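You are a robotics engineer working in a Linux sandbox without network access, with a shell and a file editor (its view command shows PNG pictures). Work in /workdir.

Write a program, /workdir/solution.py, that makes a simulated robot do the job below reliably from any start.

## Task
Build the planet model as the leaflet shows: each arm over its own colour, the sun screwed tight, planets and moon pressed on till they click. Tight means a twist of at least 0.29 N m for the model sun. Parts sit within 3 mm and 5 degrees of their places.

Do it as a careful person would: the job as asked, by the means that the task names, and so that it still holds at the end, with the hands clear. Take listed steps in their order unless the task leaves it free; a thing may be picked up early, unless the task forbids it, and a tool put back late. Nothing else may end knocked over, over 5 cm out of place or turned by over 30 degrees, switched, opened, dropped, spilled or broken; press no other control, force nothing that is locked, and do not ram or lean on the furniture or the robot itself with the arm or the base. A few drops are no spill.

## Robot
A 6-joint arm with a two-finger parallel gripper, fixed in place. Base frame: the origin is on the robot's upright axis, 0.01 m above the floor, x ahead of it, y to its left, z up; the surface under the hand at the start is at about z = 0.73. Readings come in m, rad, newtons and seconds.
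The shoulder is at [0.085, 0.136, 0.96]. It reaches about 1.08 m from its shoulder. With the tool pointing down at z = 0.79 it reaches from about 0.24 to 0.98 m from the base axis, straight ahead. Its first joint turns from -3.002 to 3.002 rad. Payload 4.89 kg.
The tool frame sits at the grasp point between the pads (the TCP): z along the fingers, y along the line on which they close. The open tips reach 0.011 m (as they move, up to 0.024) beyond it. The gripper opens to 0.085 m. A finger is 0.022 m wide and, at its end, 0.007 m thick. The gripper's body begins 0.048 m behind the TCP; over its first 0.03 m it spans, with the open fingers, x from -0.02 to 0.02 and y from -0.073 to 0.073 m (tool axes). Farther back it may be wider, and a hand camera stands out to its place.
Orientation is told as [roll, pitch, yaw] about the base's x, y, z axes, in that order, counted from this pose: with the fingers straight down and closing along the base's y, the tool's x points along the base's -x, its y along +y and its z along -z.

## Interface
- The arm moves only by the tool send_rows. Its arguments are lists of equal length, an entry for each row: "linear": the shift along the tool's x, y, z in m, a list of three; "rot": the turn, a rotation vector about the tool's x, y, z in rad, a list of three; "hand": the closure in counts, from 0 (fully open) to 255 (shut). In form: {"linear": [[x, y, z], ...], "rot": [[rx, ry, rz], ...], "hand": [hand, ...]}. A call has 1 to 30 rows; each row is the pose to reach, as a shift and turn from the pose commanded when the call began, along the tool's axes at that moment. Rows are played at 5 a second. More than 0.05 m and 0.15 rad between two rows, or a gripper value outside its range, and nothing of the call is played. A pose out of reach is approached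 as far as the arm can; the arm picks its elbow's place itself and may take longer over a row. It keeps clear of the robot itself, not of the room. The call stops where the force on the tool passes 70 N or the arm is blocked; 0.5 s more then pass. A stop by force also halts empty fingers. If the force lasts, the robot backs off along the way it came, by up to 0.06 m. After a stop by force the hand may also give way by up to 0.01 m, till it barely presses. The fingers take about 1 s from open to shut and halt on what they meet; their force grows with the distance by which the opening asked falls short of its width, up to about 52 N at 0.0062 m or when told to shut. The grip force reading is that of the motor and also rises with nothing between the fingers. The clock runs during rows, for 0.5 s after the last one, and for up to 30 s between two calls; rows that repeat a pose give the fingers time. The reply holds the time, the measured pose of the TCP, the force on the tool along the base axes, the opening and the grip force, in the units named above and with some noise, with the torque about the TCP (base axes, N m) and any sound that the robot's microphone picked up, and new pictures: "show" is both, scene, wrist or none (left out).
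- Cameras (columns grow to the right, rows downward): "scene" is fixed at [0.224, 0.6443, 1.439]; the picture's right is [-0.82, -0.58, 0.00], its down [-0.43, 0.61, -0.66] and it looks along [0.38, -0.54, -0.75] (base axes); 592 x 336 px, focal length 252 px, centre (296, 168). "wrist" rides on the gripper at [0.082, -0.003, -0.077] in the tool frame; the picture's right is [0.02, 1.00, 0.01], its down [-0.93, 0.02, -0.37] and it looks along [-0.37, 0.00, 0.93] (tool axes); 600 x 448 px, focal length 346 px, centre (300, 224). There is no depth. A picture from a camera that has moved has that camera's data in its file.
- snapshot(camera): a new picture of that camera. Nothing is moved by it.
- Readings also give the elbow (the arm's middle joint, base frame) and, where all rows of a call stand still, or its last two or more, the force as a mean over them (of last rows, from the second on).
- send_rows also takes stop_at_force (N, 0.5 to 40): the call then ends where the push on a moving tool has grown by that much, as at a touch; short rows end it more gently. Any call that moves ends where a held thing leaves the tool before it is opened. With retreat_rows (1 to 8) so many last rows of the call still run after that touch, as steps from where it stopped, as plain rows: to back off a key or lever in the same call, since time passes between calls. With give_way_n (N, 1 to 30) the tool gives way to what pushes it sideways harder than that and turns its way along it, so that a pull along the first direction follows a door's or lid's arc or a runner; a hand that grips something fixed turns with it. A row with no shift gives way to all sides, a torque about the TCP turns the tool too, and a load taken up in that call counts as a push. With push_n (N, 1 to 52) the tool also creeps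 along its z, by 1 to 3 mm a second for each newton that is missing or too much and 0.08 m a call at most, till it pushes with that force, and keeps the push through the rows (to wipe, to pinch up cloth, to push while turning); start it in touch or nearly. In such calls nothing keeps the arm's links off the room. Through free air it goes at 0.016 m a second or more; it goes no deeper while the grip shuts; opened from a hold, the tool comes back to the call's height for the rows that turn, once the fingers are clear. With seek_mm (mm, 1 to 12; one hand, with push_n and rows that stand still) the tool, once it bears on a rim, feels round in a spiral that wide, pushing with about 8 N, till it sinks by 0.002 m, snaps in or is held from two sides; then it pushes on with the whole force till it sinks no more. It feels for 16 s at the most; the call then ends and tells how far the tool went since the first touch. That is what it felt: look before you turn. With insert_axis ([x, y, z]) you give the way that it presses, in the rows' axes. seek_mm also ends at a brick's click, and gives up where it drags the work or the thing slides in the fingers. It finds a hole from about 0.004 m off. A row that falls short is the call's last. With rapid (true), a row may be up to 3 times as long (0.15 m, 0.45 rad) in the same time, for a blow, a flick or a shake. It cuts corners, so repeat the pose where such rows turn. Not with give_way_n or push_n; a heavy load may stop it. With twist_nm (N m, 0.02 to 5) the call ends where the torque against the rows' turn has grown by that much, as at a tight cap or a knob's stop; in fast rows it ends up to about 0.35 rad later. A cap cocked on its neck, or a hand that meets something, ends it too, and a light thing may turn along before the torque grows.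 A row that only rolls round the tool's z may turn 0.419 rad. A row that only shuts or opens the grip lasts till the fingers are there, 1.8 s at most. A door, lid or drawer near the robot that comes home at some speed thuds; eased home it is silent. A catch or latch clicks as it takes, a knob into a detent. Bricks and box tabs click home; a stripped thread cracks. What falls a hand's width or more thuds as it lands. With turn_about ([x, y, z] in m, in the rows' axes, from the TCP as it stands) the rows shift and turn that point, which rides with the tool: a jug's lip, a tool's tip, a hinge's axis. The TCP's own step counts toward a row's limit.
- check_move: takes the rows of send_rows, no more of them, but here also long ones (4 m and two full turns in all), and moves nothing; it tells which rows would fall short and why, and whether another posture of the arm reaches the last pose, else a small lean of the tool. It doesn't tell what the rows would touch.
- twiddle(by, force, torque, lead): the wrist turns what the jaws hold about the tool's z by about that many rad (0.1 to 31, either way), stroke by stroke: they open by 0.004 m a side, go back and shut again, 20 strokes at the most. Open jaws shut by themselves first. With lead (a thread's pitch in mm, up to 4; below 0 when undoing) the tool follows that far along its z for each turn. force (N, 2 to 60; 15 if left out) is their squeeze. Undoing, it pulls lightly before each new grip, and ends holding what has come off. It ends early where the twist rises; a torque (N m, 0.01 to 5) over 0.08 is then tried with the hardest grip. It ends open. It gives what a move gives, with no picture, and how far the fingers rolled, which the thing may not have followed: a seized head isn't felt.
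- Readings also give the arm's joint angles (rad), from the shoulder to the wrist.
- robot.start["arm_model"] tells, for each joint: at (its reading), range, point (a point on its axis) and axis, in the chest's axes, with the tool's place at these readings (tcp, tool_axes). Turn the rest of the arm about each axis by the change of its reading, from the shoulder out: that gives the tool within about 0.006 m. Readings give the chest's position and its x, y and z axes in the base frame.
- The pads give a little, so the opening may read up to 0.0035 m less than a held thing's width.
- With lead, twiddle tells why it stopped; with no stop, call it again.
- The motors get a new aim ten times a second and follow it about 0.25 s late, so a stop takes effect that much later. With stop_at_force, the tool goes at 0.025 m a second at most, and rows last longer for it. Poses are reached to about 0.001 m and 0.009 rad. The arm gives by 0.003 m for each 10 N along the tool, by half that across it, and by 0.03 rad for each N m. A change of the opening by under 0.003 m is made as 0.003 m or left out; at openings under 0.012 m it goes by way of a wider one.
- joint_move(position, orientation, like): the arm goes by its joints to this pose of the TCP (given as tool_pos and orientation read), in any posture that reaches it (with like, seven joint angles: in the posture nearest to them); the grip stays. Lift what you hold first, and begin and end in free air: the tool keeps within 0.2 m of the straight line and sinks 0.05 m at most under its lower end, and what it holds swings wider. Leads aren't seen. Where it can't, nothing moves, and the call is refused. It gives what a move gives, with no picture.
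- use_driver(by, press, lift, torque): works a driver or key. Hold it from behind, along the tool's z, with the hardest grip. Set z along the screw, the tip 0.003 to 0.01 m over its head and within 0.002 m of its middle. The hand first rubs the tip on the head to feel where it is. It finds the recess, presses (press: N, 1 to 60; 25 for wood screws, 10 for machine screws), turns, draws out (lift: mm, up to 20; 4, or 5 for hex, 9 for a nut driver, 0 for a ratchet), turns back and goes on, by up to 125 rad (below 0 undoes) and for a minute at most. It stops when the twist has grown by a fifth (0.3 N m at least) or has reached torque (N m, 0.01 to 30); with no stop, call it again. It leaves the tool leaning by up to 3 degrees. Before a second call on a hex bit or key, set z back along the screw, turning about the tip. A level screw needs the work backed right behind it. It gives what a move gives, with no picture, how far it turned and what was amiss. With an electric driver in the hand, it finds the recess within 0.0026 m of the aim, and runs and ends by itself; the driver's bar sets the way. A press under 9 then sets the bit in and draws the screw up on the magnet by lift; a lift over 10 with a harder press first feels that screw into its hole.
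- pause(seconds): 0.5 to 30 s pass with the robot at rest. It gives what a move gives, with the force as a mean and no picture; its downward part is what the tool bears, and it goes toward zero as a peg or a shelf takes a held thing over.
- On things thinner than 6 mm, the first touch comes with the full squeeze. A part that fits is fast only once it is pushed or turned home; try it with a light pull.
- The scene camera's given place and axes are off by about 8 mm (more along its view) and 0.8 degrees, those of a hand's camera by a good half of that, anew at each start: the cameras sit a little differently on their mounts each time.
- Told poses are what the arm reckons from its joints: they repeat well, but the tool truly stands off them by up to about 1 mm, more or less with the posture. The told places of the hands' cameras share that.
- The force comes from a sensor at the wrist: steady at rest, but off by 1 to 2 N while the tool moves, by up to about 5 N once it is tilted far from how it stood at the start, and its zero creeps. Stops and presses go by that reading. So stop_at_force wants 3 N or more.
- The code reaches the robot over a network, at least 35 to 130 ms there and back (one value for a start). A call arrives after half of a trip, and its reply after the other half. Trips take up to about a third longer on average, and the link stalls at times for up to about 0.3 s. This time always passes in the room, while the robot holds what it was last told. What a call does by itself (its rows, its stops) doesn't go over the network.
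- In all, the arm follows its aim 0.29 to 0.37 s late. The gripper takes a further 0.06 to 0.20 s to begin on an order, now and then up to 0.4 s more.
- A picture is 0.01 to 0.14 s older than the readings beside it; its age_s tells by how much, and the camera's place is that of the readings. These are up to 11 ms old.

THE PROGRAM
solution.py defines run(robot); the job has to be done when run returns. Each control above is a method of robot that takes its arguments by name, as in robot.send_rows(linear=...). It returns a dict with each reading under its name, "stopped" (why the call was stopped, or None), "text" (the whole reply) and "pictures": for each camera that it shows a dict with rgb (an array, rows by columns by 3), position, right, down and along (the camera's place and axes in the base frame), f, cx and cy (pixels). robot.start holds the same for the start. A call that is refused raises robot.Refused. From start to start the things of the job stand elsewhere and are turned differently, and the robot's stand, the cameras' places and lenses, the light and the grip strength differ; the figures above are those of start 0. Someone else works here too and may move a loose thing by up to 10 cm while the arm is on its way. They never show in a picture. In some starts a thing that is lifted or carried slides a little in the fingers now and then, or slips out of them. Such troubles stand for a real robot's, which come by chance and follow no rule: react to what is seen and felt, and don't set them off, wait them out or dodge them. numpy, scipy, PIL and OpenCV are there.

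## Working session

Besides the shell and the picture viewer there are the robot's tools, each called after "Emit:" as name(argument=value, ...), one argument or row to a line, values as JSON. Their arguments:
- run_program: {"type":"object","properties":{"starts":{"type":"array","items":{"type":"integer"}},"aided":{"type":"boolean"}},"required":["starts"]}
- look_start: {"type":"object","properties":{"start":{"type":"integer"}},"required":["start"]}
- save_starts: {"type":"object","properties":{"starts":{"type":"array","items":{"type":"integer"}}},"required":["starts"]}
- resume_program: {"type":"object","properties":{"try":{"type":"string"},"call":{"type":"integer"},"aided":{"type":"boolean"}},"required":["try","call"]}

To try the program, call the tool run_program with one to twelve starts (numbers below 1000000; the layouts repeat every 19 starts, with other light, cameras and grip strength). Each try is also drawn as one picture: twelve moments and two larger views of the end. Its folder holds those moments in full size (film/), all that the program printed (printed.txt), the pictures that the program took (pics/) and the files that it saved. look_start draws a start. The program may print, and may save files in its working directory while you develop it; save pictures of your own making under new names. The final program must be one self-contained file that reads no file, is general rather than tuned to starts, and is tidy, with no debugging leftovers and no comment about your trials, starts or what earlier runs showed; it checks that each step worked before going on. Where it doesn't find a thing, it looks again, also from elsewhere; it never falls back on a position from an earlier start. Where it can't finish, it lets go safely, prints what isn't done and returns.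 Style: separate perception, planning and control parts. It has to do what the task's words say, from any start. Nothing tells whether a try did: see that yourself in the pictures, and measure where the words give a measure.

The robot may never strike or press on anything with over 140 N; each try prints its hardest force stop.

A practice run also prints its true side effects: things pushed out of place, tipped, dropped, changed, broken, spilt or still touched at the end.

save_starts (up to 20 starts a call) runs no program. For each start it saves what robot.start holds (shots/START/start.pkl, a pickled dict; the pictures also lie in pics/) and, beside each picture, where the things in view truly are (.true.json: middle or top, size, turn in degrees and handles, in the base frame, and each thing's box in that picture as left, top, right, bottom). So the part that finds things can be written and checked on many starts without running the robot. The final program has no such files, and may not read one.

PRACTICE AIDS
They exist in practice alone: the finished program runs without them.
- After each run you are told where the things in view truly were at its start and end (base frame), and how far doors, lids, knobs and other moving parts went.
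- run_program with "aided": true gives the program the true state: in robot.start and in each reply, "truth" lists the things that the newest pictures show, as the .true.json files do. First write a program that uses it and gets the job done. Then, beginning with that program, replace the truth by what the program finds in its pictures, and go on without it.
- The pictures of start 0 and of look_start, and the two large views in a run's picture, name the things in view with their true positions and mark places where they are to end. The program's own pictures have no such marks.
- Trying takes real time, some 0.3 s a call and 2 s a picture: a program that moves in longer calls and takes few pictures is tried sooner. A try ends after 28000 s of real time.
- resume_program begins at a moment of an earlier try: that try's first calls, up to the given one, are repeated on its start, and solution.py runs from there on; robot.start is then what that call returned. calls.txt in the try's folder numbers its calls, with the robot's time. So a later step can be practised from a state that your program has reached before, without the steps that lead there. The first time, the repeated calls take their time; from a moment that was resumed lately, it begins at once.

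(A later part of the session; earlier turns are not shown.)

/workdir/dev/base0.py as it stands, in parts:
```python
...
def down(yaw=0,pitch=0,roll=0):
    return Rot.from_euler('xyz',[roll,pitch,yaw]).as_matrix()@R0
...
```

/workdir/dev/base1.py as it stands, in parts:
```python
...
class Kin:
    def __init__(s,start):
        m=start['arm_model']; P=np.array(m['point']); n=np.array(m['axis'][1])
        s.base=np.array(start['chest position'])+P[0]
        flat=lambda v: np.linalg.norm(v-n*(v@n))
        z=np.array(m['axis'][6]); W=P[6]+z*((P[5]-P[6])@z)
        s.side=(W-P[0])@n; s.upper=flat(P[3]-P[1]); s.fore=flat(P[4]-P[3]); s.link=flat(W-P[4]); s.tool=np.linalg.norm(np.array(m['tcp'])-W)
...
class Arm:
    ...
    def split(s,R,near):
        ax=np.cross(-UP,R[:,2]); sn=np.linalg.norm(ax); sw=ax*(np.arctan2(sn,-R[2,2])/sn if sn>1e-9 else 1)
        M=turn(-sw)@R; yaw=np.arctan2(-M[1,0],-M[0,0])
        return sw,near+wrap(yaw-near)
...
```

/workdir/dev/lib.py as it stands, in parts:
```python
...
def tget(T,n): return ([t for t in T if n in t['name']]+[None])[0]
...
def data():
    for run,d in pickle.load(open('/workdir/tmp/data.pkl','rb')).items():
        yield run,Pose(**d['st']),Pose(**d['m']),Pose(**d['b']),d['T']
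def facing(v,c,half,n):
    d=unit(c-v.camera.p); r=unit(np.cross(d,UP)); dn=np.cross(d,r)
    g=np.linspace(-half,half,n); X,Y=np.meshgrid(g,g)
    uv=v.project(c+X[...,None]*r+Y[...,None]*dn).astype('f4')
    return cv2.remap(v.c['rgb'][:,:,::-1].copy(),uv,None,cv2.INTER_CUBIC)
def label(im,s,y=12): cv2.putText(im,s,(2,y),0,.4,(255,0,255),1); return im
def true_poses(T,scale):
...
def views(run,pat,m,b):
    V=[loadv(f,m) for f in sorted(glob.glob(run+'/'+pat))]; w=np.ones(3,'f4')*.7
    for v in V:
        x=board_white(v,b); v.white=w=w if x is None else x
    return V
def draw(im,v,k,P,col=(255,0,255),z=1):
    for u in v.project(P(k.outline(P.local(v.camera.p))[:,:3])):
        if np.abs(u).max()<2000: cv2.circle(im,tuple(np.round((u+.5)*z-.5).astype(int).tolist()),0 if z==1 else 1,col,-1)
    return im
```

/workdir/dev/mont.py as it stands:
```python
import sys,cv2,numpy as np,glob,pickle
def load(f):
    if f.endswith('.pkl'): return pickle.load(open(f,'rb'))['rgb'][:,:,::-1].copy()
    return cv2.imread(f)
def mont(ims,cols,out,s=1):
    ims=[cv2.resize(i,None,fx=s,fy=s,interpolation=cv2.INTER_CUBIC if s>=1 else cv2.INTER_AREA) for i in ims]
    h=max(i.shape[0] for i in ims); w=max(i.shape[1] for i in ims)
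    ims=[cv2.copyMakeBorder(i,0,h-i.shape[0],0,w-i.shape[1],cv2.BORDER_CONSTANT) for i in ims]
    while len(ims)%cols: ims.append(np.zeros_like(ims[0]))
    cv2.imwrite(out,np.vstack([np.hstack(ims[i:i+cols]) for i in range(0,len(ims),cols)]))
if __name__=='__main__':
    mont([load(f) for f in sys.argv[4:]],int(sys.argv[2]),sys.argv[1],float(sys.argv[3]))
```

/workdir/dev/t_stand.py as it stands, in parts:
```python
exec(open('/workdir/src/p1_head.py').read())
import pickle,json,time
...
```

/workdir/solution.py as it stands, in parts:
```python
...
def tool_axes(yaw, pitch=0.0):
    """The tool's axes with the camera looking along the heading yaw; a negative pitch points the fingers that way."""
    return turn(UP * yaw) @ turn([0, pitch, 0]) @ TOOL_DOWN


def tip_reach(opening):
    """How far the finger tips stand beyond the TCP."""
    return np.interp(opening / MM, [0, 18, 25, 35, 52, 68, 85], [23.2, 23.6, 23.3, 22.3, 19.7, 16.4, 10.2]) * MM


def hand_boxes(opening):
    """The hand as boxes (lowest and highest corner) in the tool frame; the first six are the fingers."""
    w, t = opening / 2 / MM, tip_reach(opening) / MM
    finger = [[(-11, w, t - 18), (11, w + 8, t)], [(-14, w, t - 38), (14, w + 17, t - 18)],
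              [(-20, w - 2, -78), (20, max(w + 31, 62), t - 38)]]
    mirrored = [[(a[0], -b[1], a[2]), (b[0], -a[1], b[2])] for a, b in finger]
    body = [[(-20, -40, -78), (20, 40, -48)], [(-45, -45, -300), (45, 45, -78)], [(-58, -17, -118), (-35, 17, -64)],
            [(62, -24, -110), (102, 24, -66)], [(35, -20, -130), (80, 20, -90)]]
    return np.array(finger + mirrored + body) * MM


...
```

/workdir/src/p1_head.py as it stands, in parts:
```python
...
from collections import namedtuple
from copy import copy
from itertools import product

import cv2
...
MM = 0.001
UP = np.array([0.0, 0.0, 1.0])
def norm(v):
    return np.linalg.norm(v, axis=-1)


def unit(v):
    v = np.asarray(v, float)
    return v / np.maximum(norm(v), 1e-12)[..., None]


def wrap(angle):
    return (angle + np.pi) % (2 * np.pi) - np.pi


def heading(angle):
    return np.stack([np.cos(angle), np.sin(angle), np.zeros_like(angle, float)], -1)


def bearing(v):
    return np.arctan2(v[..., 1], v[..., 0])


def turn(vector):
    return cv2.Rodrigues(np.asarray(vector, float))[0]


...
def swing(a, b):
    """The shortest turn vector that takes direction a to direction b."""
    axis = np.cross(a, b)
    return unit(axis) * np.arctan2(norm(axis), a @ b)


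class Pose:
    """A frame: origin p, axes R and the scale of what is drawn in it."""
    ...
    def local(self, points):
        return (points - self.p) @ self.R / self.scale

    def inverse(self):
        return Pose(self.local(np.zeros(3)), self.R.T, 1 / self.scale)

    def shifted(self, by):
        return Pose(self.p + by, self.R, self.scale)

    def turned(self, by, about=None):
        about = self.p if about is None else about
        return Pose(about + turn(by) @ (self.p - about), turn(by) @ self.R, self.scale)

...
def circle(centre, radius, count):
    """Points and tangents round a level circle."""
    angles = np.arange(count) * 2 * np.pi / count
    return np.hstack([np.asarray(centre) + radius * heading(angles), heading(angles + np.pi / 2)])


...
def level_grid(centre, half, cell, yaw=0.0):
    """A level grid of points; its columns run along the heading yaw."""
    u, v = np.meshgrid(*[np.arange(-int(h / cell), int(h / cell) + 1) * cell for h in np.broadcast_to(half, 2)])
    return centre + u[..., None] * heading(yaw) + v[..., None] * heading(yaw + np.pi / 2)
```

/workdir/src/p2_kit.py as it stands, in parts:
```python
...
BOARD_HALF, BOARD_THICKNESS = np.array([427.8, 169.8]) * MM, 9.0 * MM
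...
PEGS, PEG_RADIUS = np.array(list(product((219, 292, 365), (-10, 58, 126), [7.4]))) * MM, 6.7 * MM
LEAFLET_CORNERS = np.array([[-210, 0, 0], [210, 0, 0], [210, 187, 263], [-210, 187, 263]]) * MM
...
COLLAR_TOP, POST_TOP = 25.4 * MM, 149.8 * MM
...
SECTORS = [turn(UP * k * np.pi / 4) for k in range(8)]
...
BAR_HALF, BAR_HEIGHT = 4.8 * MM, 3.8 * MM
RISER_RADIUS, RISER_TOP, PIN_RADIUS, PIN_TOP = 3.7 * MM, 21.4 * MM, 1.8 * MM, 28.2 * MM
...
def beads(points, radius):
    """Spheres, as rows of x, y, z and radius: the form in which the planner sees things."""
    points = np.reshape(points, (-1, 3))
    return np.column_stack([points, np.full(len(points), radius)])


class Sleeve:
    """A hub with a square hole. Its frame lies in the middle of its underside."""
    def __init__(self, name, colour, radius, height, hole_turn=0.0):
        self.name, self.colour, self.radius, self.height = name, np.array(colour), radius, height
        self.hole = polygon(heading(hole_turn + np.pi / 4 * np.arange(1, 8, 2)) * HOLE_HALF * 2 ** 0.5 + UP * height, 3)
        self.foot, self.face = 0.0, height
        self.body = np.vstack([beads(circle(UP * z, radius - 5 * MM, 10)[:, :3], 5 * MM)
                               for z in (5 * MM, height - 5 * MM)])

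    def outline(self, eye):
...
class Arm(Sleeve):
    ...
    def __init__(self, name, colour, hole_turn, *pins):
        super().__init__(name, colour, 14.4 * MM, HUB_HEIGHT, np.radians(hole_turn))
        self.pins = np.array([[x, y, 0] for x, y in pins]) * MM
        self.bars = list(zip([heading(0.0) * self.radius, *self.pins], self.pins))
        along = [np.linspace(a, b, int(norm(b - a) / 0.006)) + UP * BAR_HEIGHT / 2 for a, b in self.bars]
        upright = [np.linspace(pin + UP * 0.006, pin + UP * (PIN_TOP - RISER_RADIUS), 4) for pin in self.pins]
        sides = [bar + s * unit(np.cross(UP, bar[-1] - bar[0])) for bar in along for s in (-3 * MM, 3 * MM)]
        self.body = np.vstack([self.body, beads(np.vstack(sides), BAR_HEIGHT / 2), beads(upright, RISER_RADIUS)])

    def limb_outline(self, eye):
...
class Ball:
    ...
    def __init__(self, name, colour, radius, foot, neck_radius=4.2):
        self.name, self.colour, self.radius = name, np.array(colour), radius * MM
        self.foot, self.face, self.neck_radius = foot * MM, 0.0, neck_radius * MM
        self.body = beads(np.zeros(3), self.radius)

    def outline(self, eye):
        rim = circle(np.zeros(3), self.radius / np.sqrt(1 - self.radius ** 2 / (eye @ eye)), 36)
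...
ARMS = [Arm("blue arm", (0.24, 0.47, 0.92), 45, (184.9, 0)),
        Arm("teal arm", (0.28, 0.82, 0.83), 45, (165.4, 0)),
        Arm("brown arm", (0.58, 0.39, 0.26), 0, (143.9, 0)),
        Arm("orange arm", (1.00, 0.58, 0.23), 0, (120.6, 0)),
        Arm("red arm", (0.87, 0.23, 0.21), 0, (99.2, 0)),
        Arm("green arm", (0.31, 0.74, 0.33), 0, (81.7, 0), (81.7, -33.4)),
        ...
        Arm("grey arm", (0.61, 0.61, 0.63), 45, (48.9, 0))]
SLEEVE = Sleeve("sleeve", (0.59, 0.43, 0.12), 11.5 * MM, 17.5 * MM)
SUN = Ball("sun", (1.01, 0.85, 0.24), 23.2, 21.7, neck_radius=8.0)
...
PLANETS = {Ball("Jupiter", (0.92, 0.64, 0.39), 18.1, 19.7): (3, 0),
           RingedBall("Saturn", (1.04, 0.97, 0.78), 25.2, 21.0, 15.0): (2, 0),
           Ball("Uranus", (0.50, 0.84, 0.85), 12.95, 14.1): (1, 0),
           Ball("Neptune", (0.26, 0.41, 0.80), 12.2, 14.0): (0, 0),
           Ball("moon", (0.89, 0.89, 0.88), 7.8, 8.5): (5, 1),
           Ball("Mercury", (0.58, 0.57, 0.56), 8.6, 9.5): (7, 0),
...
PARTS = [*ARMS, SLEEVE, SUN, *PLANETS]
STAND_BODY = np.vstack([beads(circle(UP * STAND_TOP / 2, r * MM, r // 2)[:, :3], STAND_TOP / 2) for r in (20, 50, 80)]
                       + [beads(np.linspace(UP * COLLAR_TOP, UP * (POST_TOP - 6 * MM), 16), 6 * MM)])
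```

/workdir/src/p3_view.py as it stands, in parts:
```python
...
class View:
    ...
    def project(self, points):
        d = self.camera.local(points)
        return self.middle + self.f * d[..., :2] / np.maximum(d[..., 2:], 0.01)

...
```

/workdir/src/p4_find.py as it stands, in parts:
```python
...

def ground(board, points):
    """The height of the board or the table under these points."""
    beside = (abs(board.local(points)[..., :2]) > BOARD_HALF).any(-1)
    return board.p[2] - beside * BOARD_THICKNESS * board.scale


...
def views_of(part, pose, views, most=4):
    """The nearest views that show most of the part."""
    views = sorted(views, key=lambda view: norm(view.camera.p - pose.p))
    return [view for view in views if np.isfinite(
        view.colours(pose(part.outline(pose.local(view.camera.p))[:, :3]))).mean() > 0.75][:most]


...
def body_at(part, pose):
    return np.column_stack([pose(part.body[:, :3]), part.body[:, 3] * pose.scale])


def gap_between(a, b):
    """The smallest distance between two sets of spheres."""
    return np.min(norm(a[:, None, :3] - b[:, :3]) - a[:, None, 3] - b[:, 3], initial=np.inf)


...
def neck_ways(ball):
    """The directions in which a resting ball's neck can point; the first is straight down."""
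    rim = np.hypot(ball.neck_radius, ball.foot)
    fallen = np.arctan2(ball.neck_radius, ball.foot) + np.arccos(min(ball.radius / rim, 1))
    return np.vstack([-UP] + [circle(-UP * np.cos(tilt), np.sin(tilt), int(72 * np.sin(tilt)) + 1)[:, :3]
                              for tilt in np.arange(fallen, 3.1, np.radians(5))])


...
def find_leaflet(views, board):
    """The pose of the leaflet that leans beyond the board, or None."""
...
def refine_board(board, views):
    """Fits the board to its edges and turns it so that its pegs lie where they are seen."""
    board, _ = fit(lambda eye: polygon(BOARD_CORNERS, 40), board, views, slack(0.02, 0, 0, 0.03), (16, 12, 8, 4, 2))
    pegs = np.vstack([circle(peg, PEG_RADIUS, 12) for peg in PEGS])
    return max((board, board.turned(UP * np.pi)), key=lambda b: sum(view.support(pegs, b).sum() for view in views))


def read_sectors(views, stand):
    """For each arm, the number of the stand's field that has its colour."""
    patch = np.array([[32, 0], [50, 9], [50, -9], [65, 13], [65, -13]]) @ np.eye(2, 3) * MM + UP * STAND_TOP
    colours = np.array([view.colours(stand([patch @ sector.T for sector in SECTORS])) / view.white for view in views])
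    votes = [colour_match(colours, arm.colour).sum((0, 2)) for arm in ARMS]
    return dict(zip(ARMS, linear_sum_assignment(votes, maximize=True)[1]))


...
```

```bash
cd /workdir && cat > /tmp/a.py <<'E'
import sys; sys.path.insert(0,'dev')
from lib import *
ims=[]
k=[p for p in PLANETS if p.name=='Saturn'][0]
for run,st,m,b,T in data():
    t=tget(T,'saturn')
    if not t: continue
    print(run,t['tilt'],t['size'],np.array(t['foot_top_z'])-b.p[2],b.local(np.array(t['centre'])))
    if t['tilt']>2 or len(ims)<2:
        V=views(run,'*close_saturn*',m,b)+views_of(k,Pose(t['centre']),views(run,'*survey*',m,b),2)
        for v in V: ims.append(label(facing(v,np.array(t['centre']),.045,240),run[-7:]+' %d'%t['tilt']))
mont(ims,6,'tmp/m.png')
E
python /tmp/a.py
```

```text
runs/016_start1 0 [0.048, 0.048, 0.031] [-0.0075  0.0225] [-0.4708  0.0162  0.0078]
runs/016_start9 26 [0.05, 0.05, 0.031] [-0.0205  0.0355] [-0.4422 -0.0726  0.0077]
runs/016_start10 43 [0.049, 0.049, 0.031] [-0.0272  0.0388] [-0.4601 -0.0059  0.0061]
runs/016_start14 26 [0.051, 0.051, 0.032] [-0.0216  0.0354] [-0.4426 -0.0019  0.0073]
runs/017_start15 0 [0.05, 0.05, 0.031] [0.0071 0.0391] [-0.2966 -0.0552  0.0236]
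runs/017_start18 0 [0.052, 0.052, 0.033] [-0.0007  0.0323] [-0.2758  0.1594  0.015 ]
runs/017_start21 0 [0.048, 0.048, 0.03] [-0.0088  0.0222] [-0.4748  0.0261  0.0076]
runs/017_start26 0 [0.048, 0.048, 0.03] [-0.0084  0.0216] [-0.4432 -0.1431  0.0069]
runs/017_start3 0 [0.051, 0.051, 0.032] [0.0002 0.0322] [-0.3326  0.0219  0.016 ]
runs/017_start4 0 [0.051, 0.051, 0.032] [-0.0004  0.0326] [-0.3431 -0.0429  0.0154]
runs/017_start5 0 [0.05, 0.05, 0.032] [-0.0004  0.0316] [-0.2864 -0.1072  0.0158]
runs/017_start6 0 [0.051, 0.051, 0.032] [0.008 0.04 ] [-0.3641 -0.1305  0.0237]
runs/017_start8 43 [0.05, 0.05, 0.032] [-0.0191  0.0489] [-0.3926 -0.1178  0.0151]
```

View /workdir/tmp/m.png

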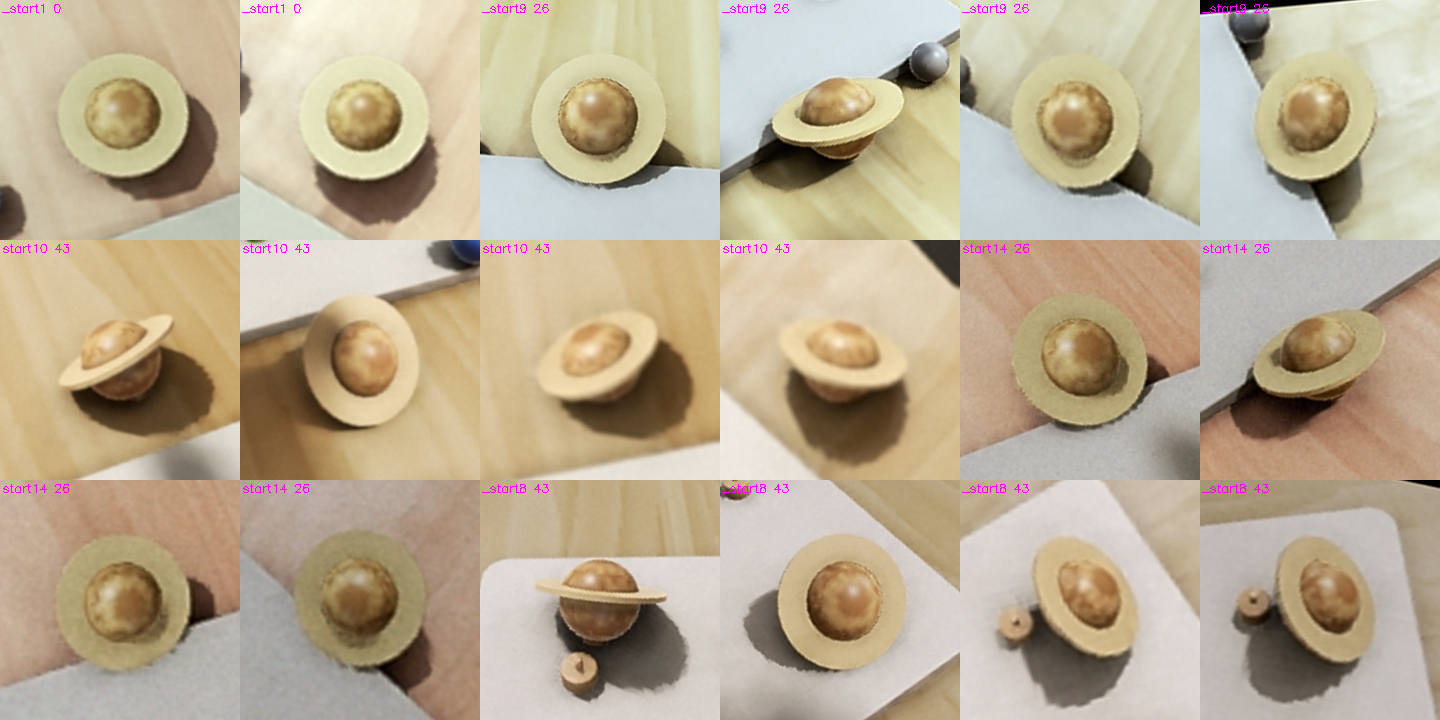

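```bash
cd /workdir && python - <<'E'
import re
s=open('src/p1_head.py').read()
s=s.replace("from copy import copy\n","from copy import copy\nfrom heapq import heapify, heappop, heappush\n")
open('src/p1_head.py','w').write(s)
s=open('src/p2_kit.py').read()
s=s.replace("""        self.foot, self.face = 0.0, height
        self.body =""","""        self.foot, self.face = 0.0, height
        self.grip_depths = height - np.array([1.3, 3.3, 5.3, 7.0]) * MM
        self.limb = beads([], 0)
        self.body =""")
s=s.replace("""        self.body = np.vstack([self.body, beads(np.vstack(sides), BAR_HEIGHT / 2), beads(upright, RISER_RADIUS)])
""","""        self.limb = np.vstack([beads(np.vstack(sides), BAR_HEIGHT / 2), beads(upright, RISER_RADIUS)])
        self.body = np.vstack([self.body, self.limb])
""")
s=s.replace("""        self.body = beads(np.zeros(3), self.radius)

""","""        self.grip_depths = np.array([8, 6, 4.5] if radius > 20 else [6, 4.5, 3]) * MM
        self.body, self.limb = beads(np.zeros(3), self.radius), beads([], 0)
        self.fallen_tilt = np.arctan2(neck_radius, foot) + np.arccos(min(radius / np.hypot(neck_radius, foot), 1))

""")
open('src/p2_kit.py','w').write(s)
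s=open('src/p4_find.py').read()
s=s.replace("""    rim = np.hypot(ball.neck_radius, ball.foot)
    fallen = np.arctan2(ball.neck_radius, ball.foot) + np.arccos(min(ball.radius / rim, 1))
""","").replace("np.arange(fallen, 3.1","np.arange(ball.fallen_tilt, 3.1")
open('src/p4_find.py','w').write(s)
E
cat > src/p5_plan.py <<'E'
# ======================================================================================================================
# Planning
# ======================================================================================================================

TOOL_DOWN = np.diag([-1.0, 1.0, -1.0])
HOVER = 0.042
TRAVEL_ROOM = 0.015
MAX_LEAN = 0.95
POST_BETWEEN_FINGERS = 0.064
BOX_MARGINS = np.array([0.6, 1, 3, 0.6, 1, 3, 4, 5, 5, 6, 6]) * MM

Posture = namedtuple("Posture", "spin spare body")
Grasp = namedtuple("Grasp", "held opening")
Target = namedtuple("Target", "goals obstacles")


def tool_axes(yaw, pitch=0.0):
    """The tool's axes with the camera looking along the heading yaw; a negative pitch points the fingers that way."""
    return turn(UP * yaw) @ turn([0, pitch, 0]) @ TOOL_DOWN


def lean(axes):
    """The angle between the fingers and straight down."""
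    return np.arccos(np.clip(-axes[2, 2], -1, 1))


def tip_reach(opening):
    """How far the finger tips stand beyond the TCP."""
    return np.interp(opening / MM, [0, 18, 25, 35, 52, 68, 85], [23.2, 23.6, 23.3, 22.3, 19.7, 16.4, 10.2]) * MM


def hand_boxes(opening):
    """The hand as boxes (lowest and highest corner) in the tool frame; the first six are the fingers."""
    w, t = opening / 2 / MM, tip_reach(opening) / MM
    finger = [[(-11, w, t - 18), (11, w + 8, t)], [(-14, w, t - 38), (14, w + 17, t - 18)],
              [(-20, w - 2, -78), (20, max(w + 31, 62), t - 38)]]
    mirrored = [[(a[0], -b[1], a[2]), (b[0], -a[1], b[2])] for a, b in finger]
    body = [[(-20, -40, -78), (20, 40, -48)], [(-45, -45, -240), (45, 45, -78)], [(-58, -17, -118), (-35, 17, -64)],
            [(62, -24, -110), (102, 24, -66)], [(35, -20, -130), (80, 20, -90)]]
    return np.array(finger + mirrored + body) * MM


def box_corners(boxes):
    return boxes[:, list(product((0, 1), repeat=3)), np.arange(3)]


def backed_off(tool, by):
    """The tool drawn upward along its pads."""
    return tool.shifted(by * unit(UP - tool.R[:, 1] * tool.R[2, 1]))


def hides(obstacles, eye, point, radius):
    """Whether something stands between the eye and a thing of this radius."""
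    sight = np.linspace(point + unit(eye - point) * (radius + 0.012), eye, 25)
    return gap_between(beads(sight, 0.6 * radius), obstacles) < 0


def ranked(options, penalty):
    """Yields (cost, option) pairs by cost plus penalty(option), working out only the penalties that matter."""
    heap = [(cost, k, False, option) for k, (cost, option) in enumerate(options)]
    heapify(heap)
    while heap and heap[0][0] < np.inf:
        cost, k, complete, option = heappop(heap)
        if complete:
            yield cost, option
        else:
            heappush(heap, (cost + penalty(option), k, True, option))


def tightness(room, wanted):
    """A cost that grows as the room falls short of what is wanted."""
    return np.inf if room < 0 else max(1 - room / wanted, 0)


class Kinematics:
    """The arm's geometry, read from the robot's own model."""

    def __init__(self, start):
        model = start["arm_model"]
        points, across, last = np.array(model["point"]), np.array(model["axis"][1]), np.array(model["axis"][6])
        wrist = points[6] + last * ((points[5] - points[6]) @ last)
        self.base = start["chest position"] + points[0]
        self.side, self.hand = (wrist - points[0]) @ across, norm(model["tcp"] - wrist)
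        self.upper, self.fore, self.link = norm(np.cross(np.diff([*points[[1, 3, 4]], wrist], axis=0), across))

    def posture(self, tool):
        """The wrist's unwrapped yaw, the angle left to the nearest joint limit and the lower arm as spheres."""
        x, _, z = tool.R.T
        wrist = tool.p - self.hand * z - self.base
        distance = max(norm(wrist[:2]), self.side)
        pan = bearing(wrist) - np.arcsin(self.side / distance)
        ahead, across, _ = turn(UP * pan).T
        slope = np.arctan2(z @ ahead, z[2]) - np.pi / 2
        link = ahead * np.sin(slope) + UP * np.cos(slope)
        end = wrist - self.link * link - self.side * across
        bend = np.arccos(np.clip((end @ end - self.upper ** 2 - self.fore ** 2) / (2 * self.upper * self.fore), -1, 1))
        roll = np.arctan2(-x @ np.cross(z, link), -x @ link)
        rise = np.arctan2(end[2], end @ ahead) - np.arctan2(np.sin(bend), self.fore / self.upper + np.cos(bend))
        forearm = end - np.outer([0, 0.08, 0.16], ahead * np.cos(rise) + UP * np.sin(rise))
        spare = min(3.0 - abs(roll), bend - 0.15, 2.65 - bend, (distance - self.side - 0.1) / self.side)
        return Posture(pan - roll, spare, beads(self.base + [wrist, wrist - self.link * link, *forearm], 0.06))

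    def glide(self, a, b, step=0.045, angle=0.14):
        """Poses along the straight line from a to b, turning the way that the wrist has room for."""
        ends = []
        for tool in (a, b):
            tilt, spin = swing(-UP, tool.R[:, 2]), self.posture(tool).spin
            ends.append([*tool.p, *tilt, spin + wrap(bearing(-turn(-tilt) @ tool.R[:, 0]) - spin)])
        change = np.subtract(*ends)
        count = int(max(norm(change[:3]) / step, (norm(change[3:6]) + abs(change[6])) / angle)) + 1
        return [Pose(x[:3], turn(x[3:6]) @ tool_axes(x[6])) for x in np.linspace(*ends, count + 1)[1:]]


class Scene:
    """What is known about the work: where the fixtures are, which parts lie loose and which are built in."""

    def __init__(self):
        self.stand = self.board = self.leaflet = None
        self.sectors, self.loose, self.built = {}, {}, []

    def expect_stand(self, stand):
        """Until the board is seen, takes it to lie under the stand, facing the robot."""
        self.stand, self.board = stand, Pose(stand.p, turn(UP * (bearing(stand.p) - np.pi / 2)))

    def seat(self, part):
        """The part's pose in the finished model."""
        if part in PLANETS:
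            arm, pin = PLANETS[part]
            return self.seat(ARMS[arm]) @ Pose(ARMS[arm].pins[pin] + UP * (RISER_TOP + part.foot))
        below = sum(other.height for other in PARTS[:PARTS.index(part)])
        sector = self.sectors.get(part, self.sectors[SQUARE_ARM])
        return self.stand @ Pose(UP * (COLLAR_TOP + below + part.foot), SECTORS[sector])

    def drop(self, part):
        """How far above its seat a hub has to be let go, because the post would meet the palm."""
        return max(self.stand(UP * POST_TOP)[2] - POST_BETWEEN_FINGERS - self.seat(part).p[2], 0)

    def model(self, parts, drop=None):
        """These parts on the stand, as spheres, over the heights at which they may hang."""
        if drop is None:
            drop = min(map(self.drop, parts), default=0)
        return np.vstack([beads([], 0)] + [body_at(part, self.seat(part).shifted(UP * z)) for part in parts
                                           for z in np.linspace(0, drop, int(np.ceil(drop / 0.03)) + 1)])

    def fixtures(self):
        """The stand, pegs and leaflet as spheres; a leaflet that wasn't seen counts as a wall behind the board."""
        leaflets = [self.leaflet] if self.leaflet else [self.board @ Pose([u, 0.2, 0]) for u in (-0.21, 0.21)]
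        a, b, c, _ = LEAFLET_CORNERS
        sheet = np.linspace(a, b, 19)[:, None] + np.linspace(0, c - b, 14)
        return np.vstack([np.column_stack([self.stand(STAND_BODY[:, :3]), STAND_BODY[:, 3]]),
                          beads(self.board(PEGS - UP * 2 * MM), PEG_RADIUS)]
                         + [beads(leaflet(sheet), 0.018) for leaflet in leaflets])

    def taken(self, *but):
        """The loose parts, as spheres."""
        return np.vstack([beads([], 0)] + [body_at(part, pose) for part, pose in self.loose.items() if part not in but])

    def obstacles(self, but=None, drop=None):
        return np.vstack([self.fixtures(), self.taken(but), self.model(self.built, drop)])


class Planner:
    """Chooses routes, viewpoints, grasps and places that the arm reaches without touching anything."""

    def __init__(self, scene, kinematics):
        self.scene, self.kinematics = scene, kinematics

    def room(self, tool, opening, obstacles, floor=0.0):
        """How far the robot stays from the obstacles; negative where it would touch, be too low or not reach."""
        posture, boxes, board = self.kinematics.posture(tool), hand_boxes(opening), self.scene.board
        if posture.spare < 0 or posture.body[:, 2].min() < board.p[2] + floor + 0.08:
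            return -1.0
        corners = tool(box_corners(boxes))
        if ((corners[..., 2] - ground(board, corners, 2.5 * MM)).min(1) < floor + BOX_MARGINS).any():
            return -1.0
        near = obstacles[(norm(obstacles[:, :3] - tool(-0.1 * UP)) < 0.19)
                         & (obstacles[:, 2] + obstacles[:, 3] > corners[..., 2].min() - 0.03)]
        points = tool.local(near[:, None, :3])
        gaps = norm(np.maximum(boxes[:, 0] - points, points - boxes[:, 1]).clip(0)) - near[:, 3:] - BOX_MARGINS
        tall = obstacles[obstacles[:, 2] > posture.body[:, 2].min() - 0.11]
        return min(gaps.min(initial=0.03), gap_between(posture.body, tall))

    def access(self, part, tool, opening, obstacles):
        """The cost of bringing the open hand down to this pose and closing it on the part there."""
        if self.kinematics.posture(tool).spare < 0.08:
            return np.inf
        room = self.room(tool, 2 * part.radius * self.scene.stand.scale, obstacles)
        for height in np.linspace(0, HOVER, 4):
            if room >= 0:
                room = min(room, self.room(backed_off(tool, height), opening, obstacles))
        return tightness(room, 5 * MM)

    def route(self, start, goal, opening, load):
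        """The corners of a low, clear way for the hand and its load (spheres in the tool frame), or None."""
        obstacles, board = self.scene.obstacles(), self.scene.board

        def room(tool):
            carried = np.column_stack([tool(load[:, :3]), load[:, 3]])
            lowest = np.min(carried[:, 2] - carried[:, 3], initial=tool(box_corners(hand_boxes(opening)))[..., 2].min())
            tall = obstacles[obstacles[:, 2] + obstacles[:, 3] > lowest - TRAVEL_ROOM]
            return min(self.room(tool, opening, tall), gap_between(carried, tall), lowest - board.p[2], TRAVEL_ROOM)

        def clear(a, b, wanted):
            way = self.kinematics.glide(a, b, 0.018, 0.08)
            spins = [self.kinematics.posture(tool).spin for tool in way]
            return (abs(np.diff(spins)) < 1).all() and all(room(tool) >= wanted for tool in way)

        def raised(tool, level):
            up = tool.shifted(UP * max(level - tool.p[2], 0))
            choices = [up.shifted(-heading(bearing(tool.p)) * inward) for inward in np.arange(0, 0.2, 0.02)]
            return next((choice for choice in choices if self.kinematics.posture(choice).spare > 0), up)

        for detour, level in product((False, True), board.p[2] + np.array([0, 0.09, 0.12, 0.16, 0.2, 0.24, 0.3, 0.38])):
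            a, b = raised(start, level), raised(goal, level)
            way = self.kinematics.glide(a, b)
            corners = [a, Pose([*board.p[:2], level], way[len(way) // 2].R), b] if detour else [a, b]
            if (all(room(corner) >= TRAVEL_ROOM for corner in corners)
                    and all(clear(*leg, TRAVEL_ROOM) for leg in zip(corners, corners[1:]))
                    and all(clear(end, top, min(room(end) - MM, 3 * MM)) for end, top in ((start, a), (goal, b)))):
                return [c for c in corners if min(norm(c.p - start.p), norm(c.p - goal.p)) > MM] + [goal]
        return None

    def viewpoints(self, tool, opening, camera, point, distance, slant, yaw=None, seen=(), radius=0.0):
        """Tool poses, the best first, that aim the camera at the point from other directions than those seen."""
        obstacles, spin = self.scene.obstacles(), self.kinematics.posture(tool).spin
        yaw = spin if yaw is None else yaw
        options = []
        for tilt, azimuth in [(0, 0), *product((0.25, 0.5, 0.8), yaw + np.arange(12) * np.pi / 6)]:
            look = heading(azimuth) * np.sin(tilt) - UP * np.cos(tilt)
            apart = min([norm(look - unit(point - view.camera.p)) for view in seen], default=2)
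            options += [(abs(tilt - slant) + 3 * max(1.15 - apart, 0) + 2 * farther + 0.15 * abs(twist),
                         (look, distance * (1 + farther), yaw + twist))
                        for farther, twist in product((0, 0.15, 0.35, 0.6, 1), np.arange(-3, 5) * np.pi / 4)]

        def pose(look, away, facing):
            axes = turn(swing(tool_axes(facing) @ camera.R[:, 2], look)) @ tool_axes(facing)
            return Pose(point - look * away - axes @ camera.p, axes)

        def penalty(option):
            there = pose(*option)
            posture = self.kinematics.posture(there)
            if lean(there.R) > MAX_LEAN or posture.spare < 0.08 or self.room(there, opening, obstacles, 0.06) < 0.02:
                return np.inf
            return 0.1 * abs(posture.spin - spin) + 1.5 * (radius > 0 and hides(obstacles, there(camera.p), point, radius))

        return (pose(*option) for _, option in ranked(options, penalty))

    def mounting(self, part):
        """Where the part is let go on the model, with what stands round that place."""
        scene, seat = self.scene, self.scene.seat(part)
        drop = scene.drop(part) if isinstance(part, Sleeve) else 0.0
        turns = 1 if isinstance(part, Arm) else 4 if part is SLEEVE else 24
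        obstacles = scene.obstacles(part, drop)
        return Target([(0.0, seat.shifted(UP * drop).turned(UP * 2 * np.pi * k / turns)) for k in range(turns)],
                      obstacles[norm(obstacles[:, :2] - seat.p[:2]) > part.radius])

    def parking(self, part, axes, near):
        """Free places on the board, clear of the finished model, for the part turned to these axes."""
        scene = self.scene
        obstacles = np.vstack([scene.obstacles(part), scene.model(PARTS)])
        spots = scene.board(level_grid(np.zeros(3), BOARD_HALF - 0.03, 0.012)).reshape(-1, 3)
        free = (norm(spots[:, None, :2] - obstacles[:, :2]) - obstacles[:, 3]).min(1) - part.radius
        inside = (BOARD_HALF - abs(scene.board.local(spots)[:, :2])).min(1)
        costs = (0.5 * norm(spots - near) + 30 * (0.03 - free).clip(0) + 4 * (0.07 - inside).clip(0)
                 + 5 * (abs(norm(spots[:, :2]) - 0.67) - 0.14).clip(0))
        height = max(np.max(part.body[:, 3] - part.body[:, :3] @ axes[2]), part.foot * axes[2, 2]) * scene.stand.scale
        goals = []
        for _ in range(5):
            cost, spot = costs.min(), spots[costs.argmin()]
            costs[norm(spots - spot) < 0.06] = np.inf
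            for k in range(12):
                goal = Pose(spot + UP * height, turn(UP * k * np.pi / 6) @ axes, scene.stand.scale)
                body = body_at(part, goal)
                if gap_between(body, obstacles) > 0.008 and (ground(scene.board, body[:, :3]) == spot[2]).all():
                    goals.append((cost, goal))
        return Target([(cost - goals[0][0], goal) for cost, goal in goals], scene.obstacles(part))

    def placings(self, part, grasp, target, spin):
        """(cost, goal) for the goals at which the hand can let go of the part, the best first."""
        hold = grasp.held.inverse()
        postures = [self.kinematics.posture(goal @ hold) for _, goal in target.goals]
        return ranked([(cost + 0.03 * abs(posture.spin - spin) + 0.3 * tightness(posture.spare, 0.4), goal)
                       for (cost, goal), posture in zip(target.goals, postures)],
                      lambda goal: self.access(part, goal @ hold, grasp.opening, target.obstacles))

    def grasp(self, part, target, spin, also=beads([], 0), straight=False):
        """The best way to take the loose part so that it can be put at the target, or None."""
        pose = self.scene.loose[part]
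        width, anchor = 2 * part.radius * pose.scale, pose(UP * part.face)
        obstacles = np.vstack([self.scene.obstacles(part), also, np.column_stack([pose(part.limb[:, :3]), part.limb[:, 3]])])
        obstacles = obstacles[norm(obstacles[:, :3] - anchor) < 0.4]
        grips = [(0.06 * k * (k + 1) + 40 * abs(offset) + 0.2 * (spare < 0.01), [offset, 0, tip_reach(width) - depth], spare)
                 for k, depth in enumerate(part.grip_depths) for spare in (0.012, 0.007)
                 for offset in ([0] if straight else [0, -5.5 * MM, 5.5 * MM])]
        options = []
        for yaw, pitch in product(np.radians(range(0, 360, 10)), np.radians([0] if straight else range(-36, 49, 6))):
            axes = (np.eye(3) if type(part) is Ball else pose.R) @ tool_axes(yaw, pitch)
            leans = np.array([lean(axes), lean(target.goals[0][1].R @ pose.R.T @ axes)])
            posture = self.kinematics.posture(Pose(anchor - axes @ grips[0][1], axes))
            if leans.max() < MAX_LEAN and posture.spare > 0:
                cost = (0.3 * leans.sum() + 0.5 * leans @ leans + 2 * abs(axes[:, 1] @ pose.R[:, 2])
                        + 0.03 * abs(posture.spin - spin) + 0.3 * tightness(posture.spare, 0.4))
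                options += [(cost + extra, (Pose(anchor - axes @ point, axes), width + spare)) for extra, point, spare in grips]

        def penalty(option):
            tool, opening = option
            taking = self.access(part, tool, opening, obstacles)
            if taking == np.inf:
                return taking
            placings = self.placings(part, Grasp(tool.inverse() @ pose, opening), target, self.kinematics.posture(tool).spin)
            return taking + next(placings, [np.inf])[0]

        return next((Grasp(tool.inverse() @ pose, opening) for _, (tool, opening) in ranked(options, penalty)), None)

    def rehousing(self, part, spin):
        """A grasp and a target that put the part in a free place, as nearly upright as the hand can turn it."""
        pose = self.scene.loose[part]
        back = swing(pose.R[:, 2], UP)
        tilts = [0.0]
        if isinstance(part, Ball) and pose.tilt > 0.2:
            tilts += [0.15, *np.arange(part.fallen_tilt, pose.tilt - 0.3, 0.25), pose.tilt]
        for tilt in tilts:
            target = self.parking(part, turn(back - unit(back) * tilt) @ pose.R, pose.p)
            grasp = self.grasp(part, target, spin) if target.goals and pose.tilt - tilt < 1.4 else None
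            if grasp:
                return grasp, target
        return None

    def in_the_way(self, part):
        """Whether the growing model would hit or cover the loose part before its turn comes."""
        flat = [1, 1, 0, 1]
        coming = self.scene.model(PARTS[:PARTS.index(part)])
        gap = gap_between(body_at(part, self.scene.loose[part]) * flat, coming * flat)
        return gap < 0.008 or (gap < 0.05 and not self.grasp(part, self.mounting(part), 0.0, coming))


E
python - <<'E'
s=open('/workdir/src/p4_find.py').read()
s=s.replace('''def ground(board, points):
    """The height of the board or the table under these points."""
    beside = (abs(board.local(points)[..., :2]) > BOARD_HALF).any(-1)''','''def ground(board, points, margin=0.0):
    """The height of the board, widened by the margin, or of the table under these points."""
    beside = (abs(board.local(points)[..., :2]) > BOARD_HALF + margin).any(-1)''')
open('/workdir/src/p4_find.py','w').write(s)
s=open('/workdir/src/p2_kit.py').read()
s=s.replace('SLEEVE = Sleeve(','SQUARE_ARM = ARMS[2]  # its hole lies square to its bar, so its field faces a side of the post\nSLEEVE = Sleeve(')
open('/workdir/src/p2_kit.py','w').write(s)
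E
cat > dev/t_plan.py <<'E'
from lib import *
kin=Kinematics(pickle.load(open('shots/0/start.pkl','rb')))
rng=np.random.default_rng(0)
def desc(k,g,P):
    t=P@g.held.inverse(); a=g.held(UP*k.face)
    return 'lean%.0f off%.0f d%.1f sp%.0f'%(np.degrees(lean(t.R)),a[0]*1e3,(tip_reach(2*k.radius*P.scale)-a[2])*1e3,(g.opening-2*k.radius*P.scale)*1e3)
for run,st,m,b,T in data():
    if sys.argv[1:] and run.split('start')[1] not in sys.argv[1:]: continue
    V=views(run,'*survey*',m,b)+views(run,'*_cal*',m,b)
    sc=Scene(); sc.stand=st; sc.board=refine_board(b,V); sc.leaflet=find_leaflet(V,sc.board); sc.sectors=read_sectors(V,st)
    sc.loose=true_poses(T,st.scale); pl=Planner(sc,kin)
    for k,P in sc.loose.items():
        t=np.radians(P.t['tilt'])
        if isinstance(k,Ball):
            P.R=turn(heading(rng.uniform(0,7))*t)
            if k.name=='Saturn': P.p+=P.R[:,2]*.004
        else: P.p[2]=ground(sc.board,P.p)
    t0=time.time(); print(run,len(sc.loose),'in way',[k.name for k in PARTS if k in sc.loose and pl.in_the_way(k)],'%.1fs'%(time.time()-t0))
    for k in PARTS:
        if k in sc.loose:
            for it in range(5):
                t0=time.time(); P=sc.loose[k]; tg=pl.mounting(k)
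                g=None if isinstance(k,Ball) and P.tilt>.15 else pl.grasp(k,tg,0,straight=k is SUN); direct=bool(g)
                if not g:
                    r=pl.rehousing(k,0)
                    if not r: print('   ',k.name,'NO PLAN %.1fs'%(time.time()-t0)); break
                    g,tg=r
                t1=time.time(); tool=P@g.held.inverse(); goal=next(pl.placings(k,g,tg,kin.posture(tool).spin))[1]; del sc.loose[k]
                rt=pl.route(backed_off(tool,HOVER),(goal@g.held.inverse()).shifted(UP*(.09 if isinstance(k,Sleeve) and direct else HOVER)),2*k.radius,body_at(k,g.held))
                if not direct or not rt or lean(tool.R)>.05 or time.time()-t0>2: print('   ',k.name,'r%.2f'%norm(P.p[:2]),'' if direct else 'PARK %.0f->%.0f'%(np.degrees(P.tilt),np.degrees(goal.tilt)),desc(k,g,P),rt and [round(float(c.p[2]-b.p[2]),2) for c in rt],'%.1f+%.1fs'%(t1-t0,time.time()-t1))
                if direct: break
                sc.loose[k]=goal
            sc.loose.pop(k,None)
        sc.built.append(k)
E
timeout 550 python dev/t_plan.py 1 9 14 5
```

```text
runs/016_start1 15 in way [] 0.4s
    blue arm r1.00  lean12 off-0 d8.4 sp12 [0.12, 0.19] 0.3+0.1s
    grey arm r0.66  lean6 off0 d8.3 sp12 [0.16, 0.22] 0.3+0.0s
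runs/016_start9 19 in way ['Jupiter'] 4.7s
    red arm r0.88  lean18 off-0 d4.7 sp12 [0.2] 1.8+0.1s
    green arm r0.66  lean12 off-0 d6.4 sp12 [0.12, 0.2] 5.0+0.1s
    Jupiter r0.74  lean0 off0 d3.0 sp12 [0.12, 0.16] 2.2+0.0s
    Saturn r0.86 PARK 26->0 lean14 off0 d8.0 sp12 [0.07] 0.3+0.0s
    Neptune r0.82 PARK 50->0 lean30 off6 d6.0 sp12 [0.09, 0.09, 0.07] 0.7+0.0s
    Mercury r0.92  lean18 off0 d4.5 sp12 [0.2, 0.2, 0.2] 0.3+0.0s
runs/016_start14 15 in way ['green arm'] 0.4s
    blue arm r1.01  lean12 off0 d8.3 sp12 [0.2] 0.2+0.0s
    green arm NO PLAN 11.2s
    grey arm r0.57  lean6 off0 d8.3 sp12 [0.12, 0.22] 0.3+0.0s
    Saturn r0.77 PARK 26->0 lean14 off-0 d8.0 sp12 [0.07] 0.3+0.0s
    Uranus r0.93 PARK 90->45 lean24 off0 d6.0 sp12 [0.07] 0.3+0.0s
    Uranus r0.68 PARK 45->0 lean24 off0 d6.0 sp12 [0.07] 0.2+0.0s
    Earth r0.96 PARK 90->54 lean0 off0 d4.5 sp12 [0.07] 1.1+0.0s
    Earth r0.81 PARK 54->0 lean24 off0 d6.0 sp12 [0.07] 0.2+0.0s
runs/017_start5 19 in way ['Jupiter'] 0.7s
    blue arm r0.98  lean6 off0 d8.3 sp12 [0.2] 0.1+0.0s
    teal arm r0.86  lean6 off-6 d10.3 sp12 [0.12, 0.2] 1.0+0.1s
    yellow arm r0.73  lean24 off-0 d6.4 sp12 [0.21] 1.2+0.0s
    sleeve r0.80  lean12 off0 d14.2 sp12 [0.16, 0.23] 0.4+0.0s
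    Jupiter r0.63  lean6 off0 d6.0 sp12 [0.24, 0.24, 0.16] 0.2+0.0s
    moon r0.97 PARK 90->61 lean12 off0 d3.0 sp12 [0.12, 0.12, 0.07] 0.6+0.0s
    moon r0.81 PARK 61->9 lean0 off-5 d4.5 sp12 [0.12, 0.12, 0.07] 3.4+0.0s
    moon r0.81  lean6 off-0 d4.5 sp12 [0.24, 0.24, 0.17] 0.3+0.0s
```

```bash
cd /workdir && cat > /tmp/a.py <<'E'
import sys; sys.path.insert(0,'dev')
from lib import *
ims=[]
for run,st,m,b,T in data():
    n=run.split('start')[1]
    for nn,k in (('14',ARMS[5]),('9',ARMS[5]),('9',ARMS[4]),('5',ARMS[6])):
        if n!=nn: continue
        V=views(run,'*survey*',m,b)+views(run,'*_cal*',m,b); b2=refine_board(b,V)
        P=true_poses(T,st.scale)[k]; print(P.t,b2.local(P.p))
        for v in views_of(k,P,V,2):
            u=v.project(P.p).astype(int); im=cv2.resize(v.c['rgb'][:,:,::-1],None,fx=3,fy=3,interpolation=cv2.INTER_CUBIC); draw(im,v,k,P,z=3)
            for q in v.project(b2(PEGS)): cv2.circle(im,(int(q[0]*3+1),int(q[1]*3+1)),2,(0,0,255),-1)
            im=cv2.copyMakeBorder(im,200,200,200,200,0); ims.append(im[u[1]*3:u[1]*3+400,u[0]*3:u[0]*3+400])
mont(ims,4,'tmp/m.png')
E
python /tmp/a.py
```

```text
{'name': 'planet arm', 'centre': [0.661, -0.035, 0.756], 'size': [0.099, 0.052, 0.028], 'yaw': -66.0, 'tilt': 0, 'foot_top_z': [0.742, 0.769]} [ 0.1983 -0.0989  0.0007]
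{'name': 'planet arm', 'centre': [0.588, 0.592, 0.756], 'size': [0.117, 0.029, 0.028], 'yaw': -141.0, 'tilt': 0, 'foot_top_z': [0.742, 0.769]} [-0.4319 -0.1169  0.0007]
{'name': 'planet arm', 'centre': [0.338, -0.553, 0.764], 'size': [0.101, 0.052, 0.028], 'yaw': -135.0, 'tilt': 0, 'foot_top_z': [0.75, 0.778]} [ 0.1937 -0.0644 -0.0008]
{'name': 'planet arm', 'centre': [0.573, 0.485, 0.77], 'size': [0.083, 0.029, 0.028], 'yaw': 62.0, 'tilt': 20, 'foot_top_z': [0.746, 0.793]} [-0.2876 -0.1857 -0.0004]
```

View /workdir/tmp/m.png

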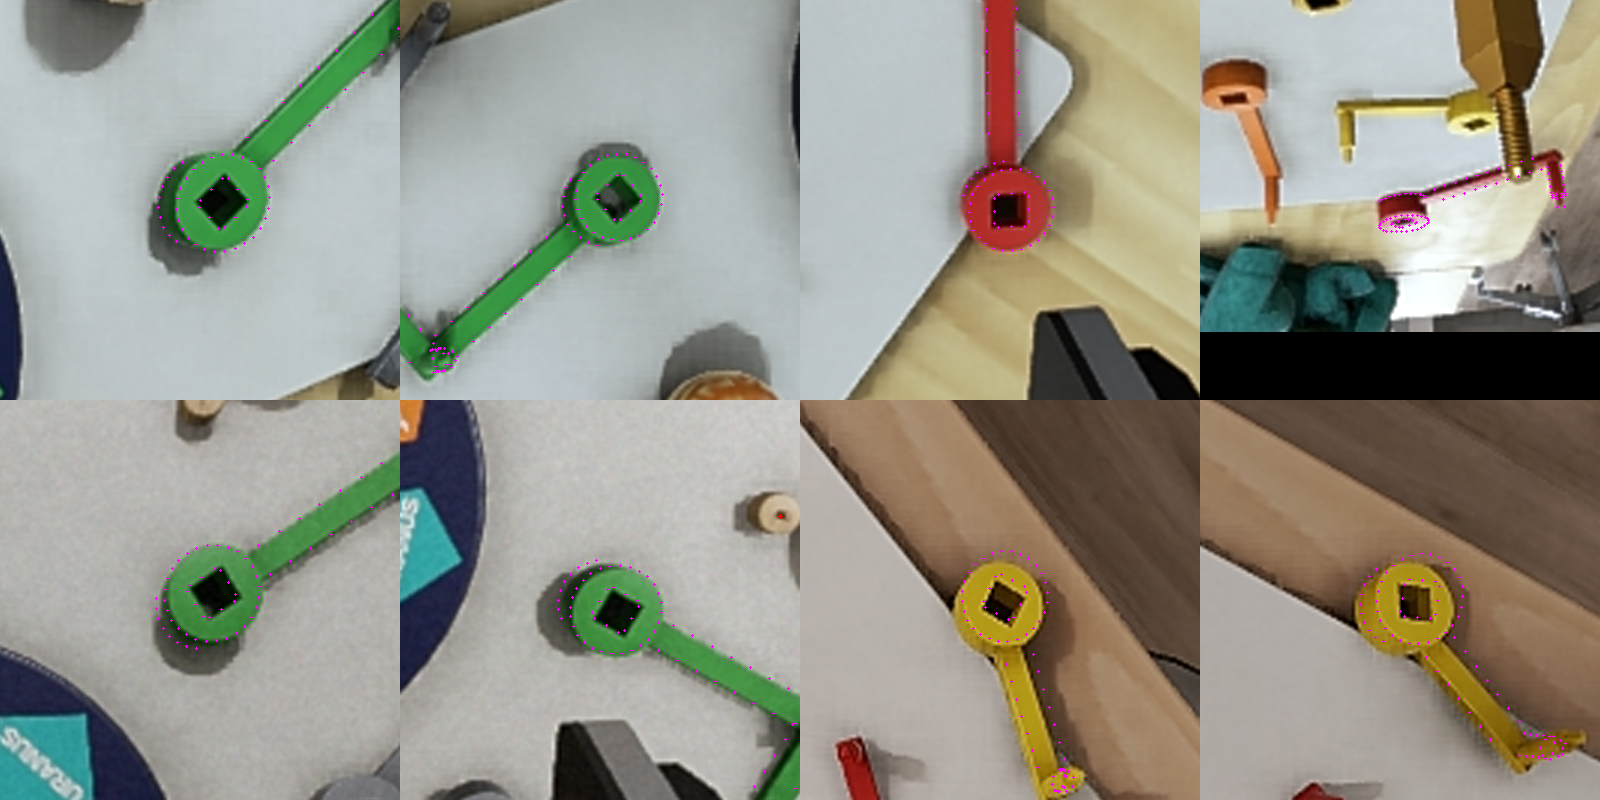

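```bash
cd /workdir && cat > /tmp/a.py <<'E'
import sys; sys.path.insert(0,'dev')
from lib import *
kin=Kinematics(pickle.load(open('shots/0/start.pkl','rb')))
for run,st,m,b,T in data():
    if not run.endswith('14'): continue
    V=views(run,'*survey*',m,b)+views(run,'*_cal*',m,b)
    sc=Scene(); sc.stand=st; sc.board=refine_board(b,V); sc.leaflet=find_leaflet(V,sc.board); sc.sectors=read_sectors(V,st)
    sc.loose=true_poses(T,st.scale); pl=Planner(sc,kin); k=ARMS[5]; P=sc.loose[k]
    print(P.p,st.p,sc.board.p,sc.board.yaw,sc.leaflet and sc.board.local(sc.leaflet.p))
    for o,Q in sc.loose.items(): print(o.name,gap_between(body_at(o,Q),beads(P.p,0)))
    print(gap_between(sc.fixtures(),beads(P.p,0)))
    for y in range(0,360,30):
        t=Pose(P.p+UP*.027,tool_axes(np.radians(y))); print(y,kin.posture(t)[:2],pl.room(t,.04,sc.obstacles(k)),pl.room(t,.04,np.column_stack([P(k.limb[:,:3]),k.limb[:,3]])))
E
python /tmp/a.py
```

```text
[ 0.3721 -0.5359  0.7499] [ 0.4442 -0.4174  0.7506] [ 0.5642 -0.4649  0.7506] -2.4665014366101237 [-0.008   0.2618 -0.009 ]
blue arm 0.4343947348567979
teal arm 0.4565090438859256
brown arm 0.4281756589986034
orange arm 0.46402755919858496
red arm 0.44230267735106654
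green arm 0.0056667400674241305
yellow arm 0.4621196988888683
grey arm 0.07110648523115252
sleeve 0.3025740213675301
Neptune 0.20560103997524498
Uranus 0.3438753501543386
Saturn 0.23185153495528765
Jupiter 0.08012458407005321
Mars 0.23455284364041987
Earth 0.3559077303629071
0.049722322478271526
0 (np.float64(0.0), np.float64(0.8517497431729675)) 0.01322181810755562 0.0024416238142707363
30 (np.float64(0.5235987755982987), np.float64(0.8517497431729675)) 0.019454016347353328 0.01148878984457414
60 (np.float64(1.0471975511965979), np.float64(0.6915449065000328)) 0.022114539936860262 0.011488789844574136
90 (np.float64(1.5707963267948966), np.float64(0.16794613090173405)) 0.021935263979259913 0.002441623814270737
120 (np.float64(-4.188790204786391), np.float64(0.07246733751697843)) 0.012554421843231356 0.0010580861583774207
150 (np.float64(-3.665191429188092), np.float64(0.5960661131152776)) 0.01418519810063109 0.0010580861583774207
180 (np.float64(-3.141592653589793), np.float64(0.8517497431729675)) 0.013221818107555617 0.0024416238142707354
210 (np.float64(-2.617993877991494), np.float64(0.8517497431729675)) 0.019454016347353328 0.011488789844574143
240 (np.float64(-2.0943951023931957), np.float64(0.8517497431729675)) 0.022114539936860262 0.011488789844574139
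270 (np.float64(-1.5707963267948968), np.float64(0.8517497431729675)) 0.021935263979259913 0.0024416238142707398
300 (np.float64(-1.0471975511965976), np.float64(0.8517497431729675)) 0.012554421843231356 0.0010580861583774207
330 (np.float64(-0.5235987755982994), np.float64(0.8517497431729675)) 0.014185198100631097 0.0010580861583774207
```

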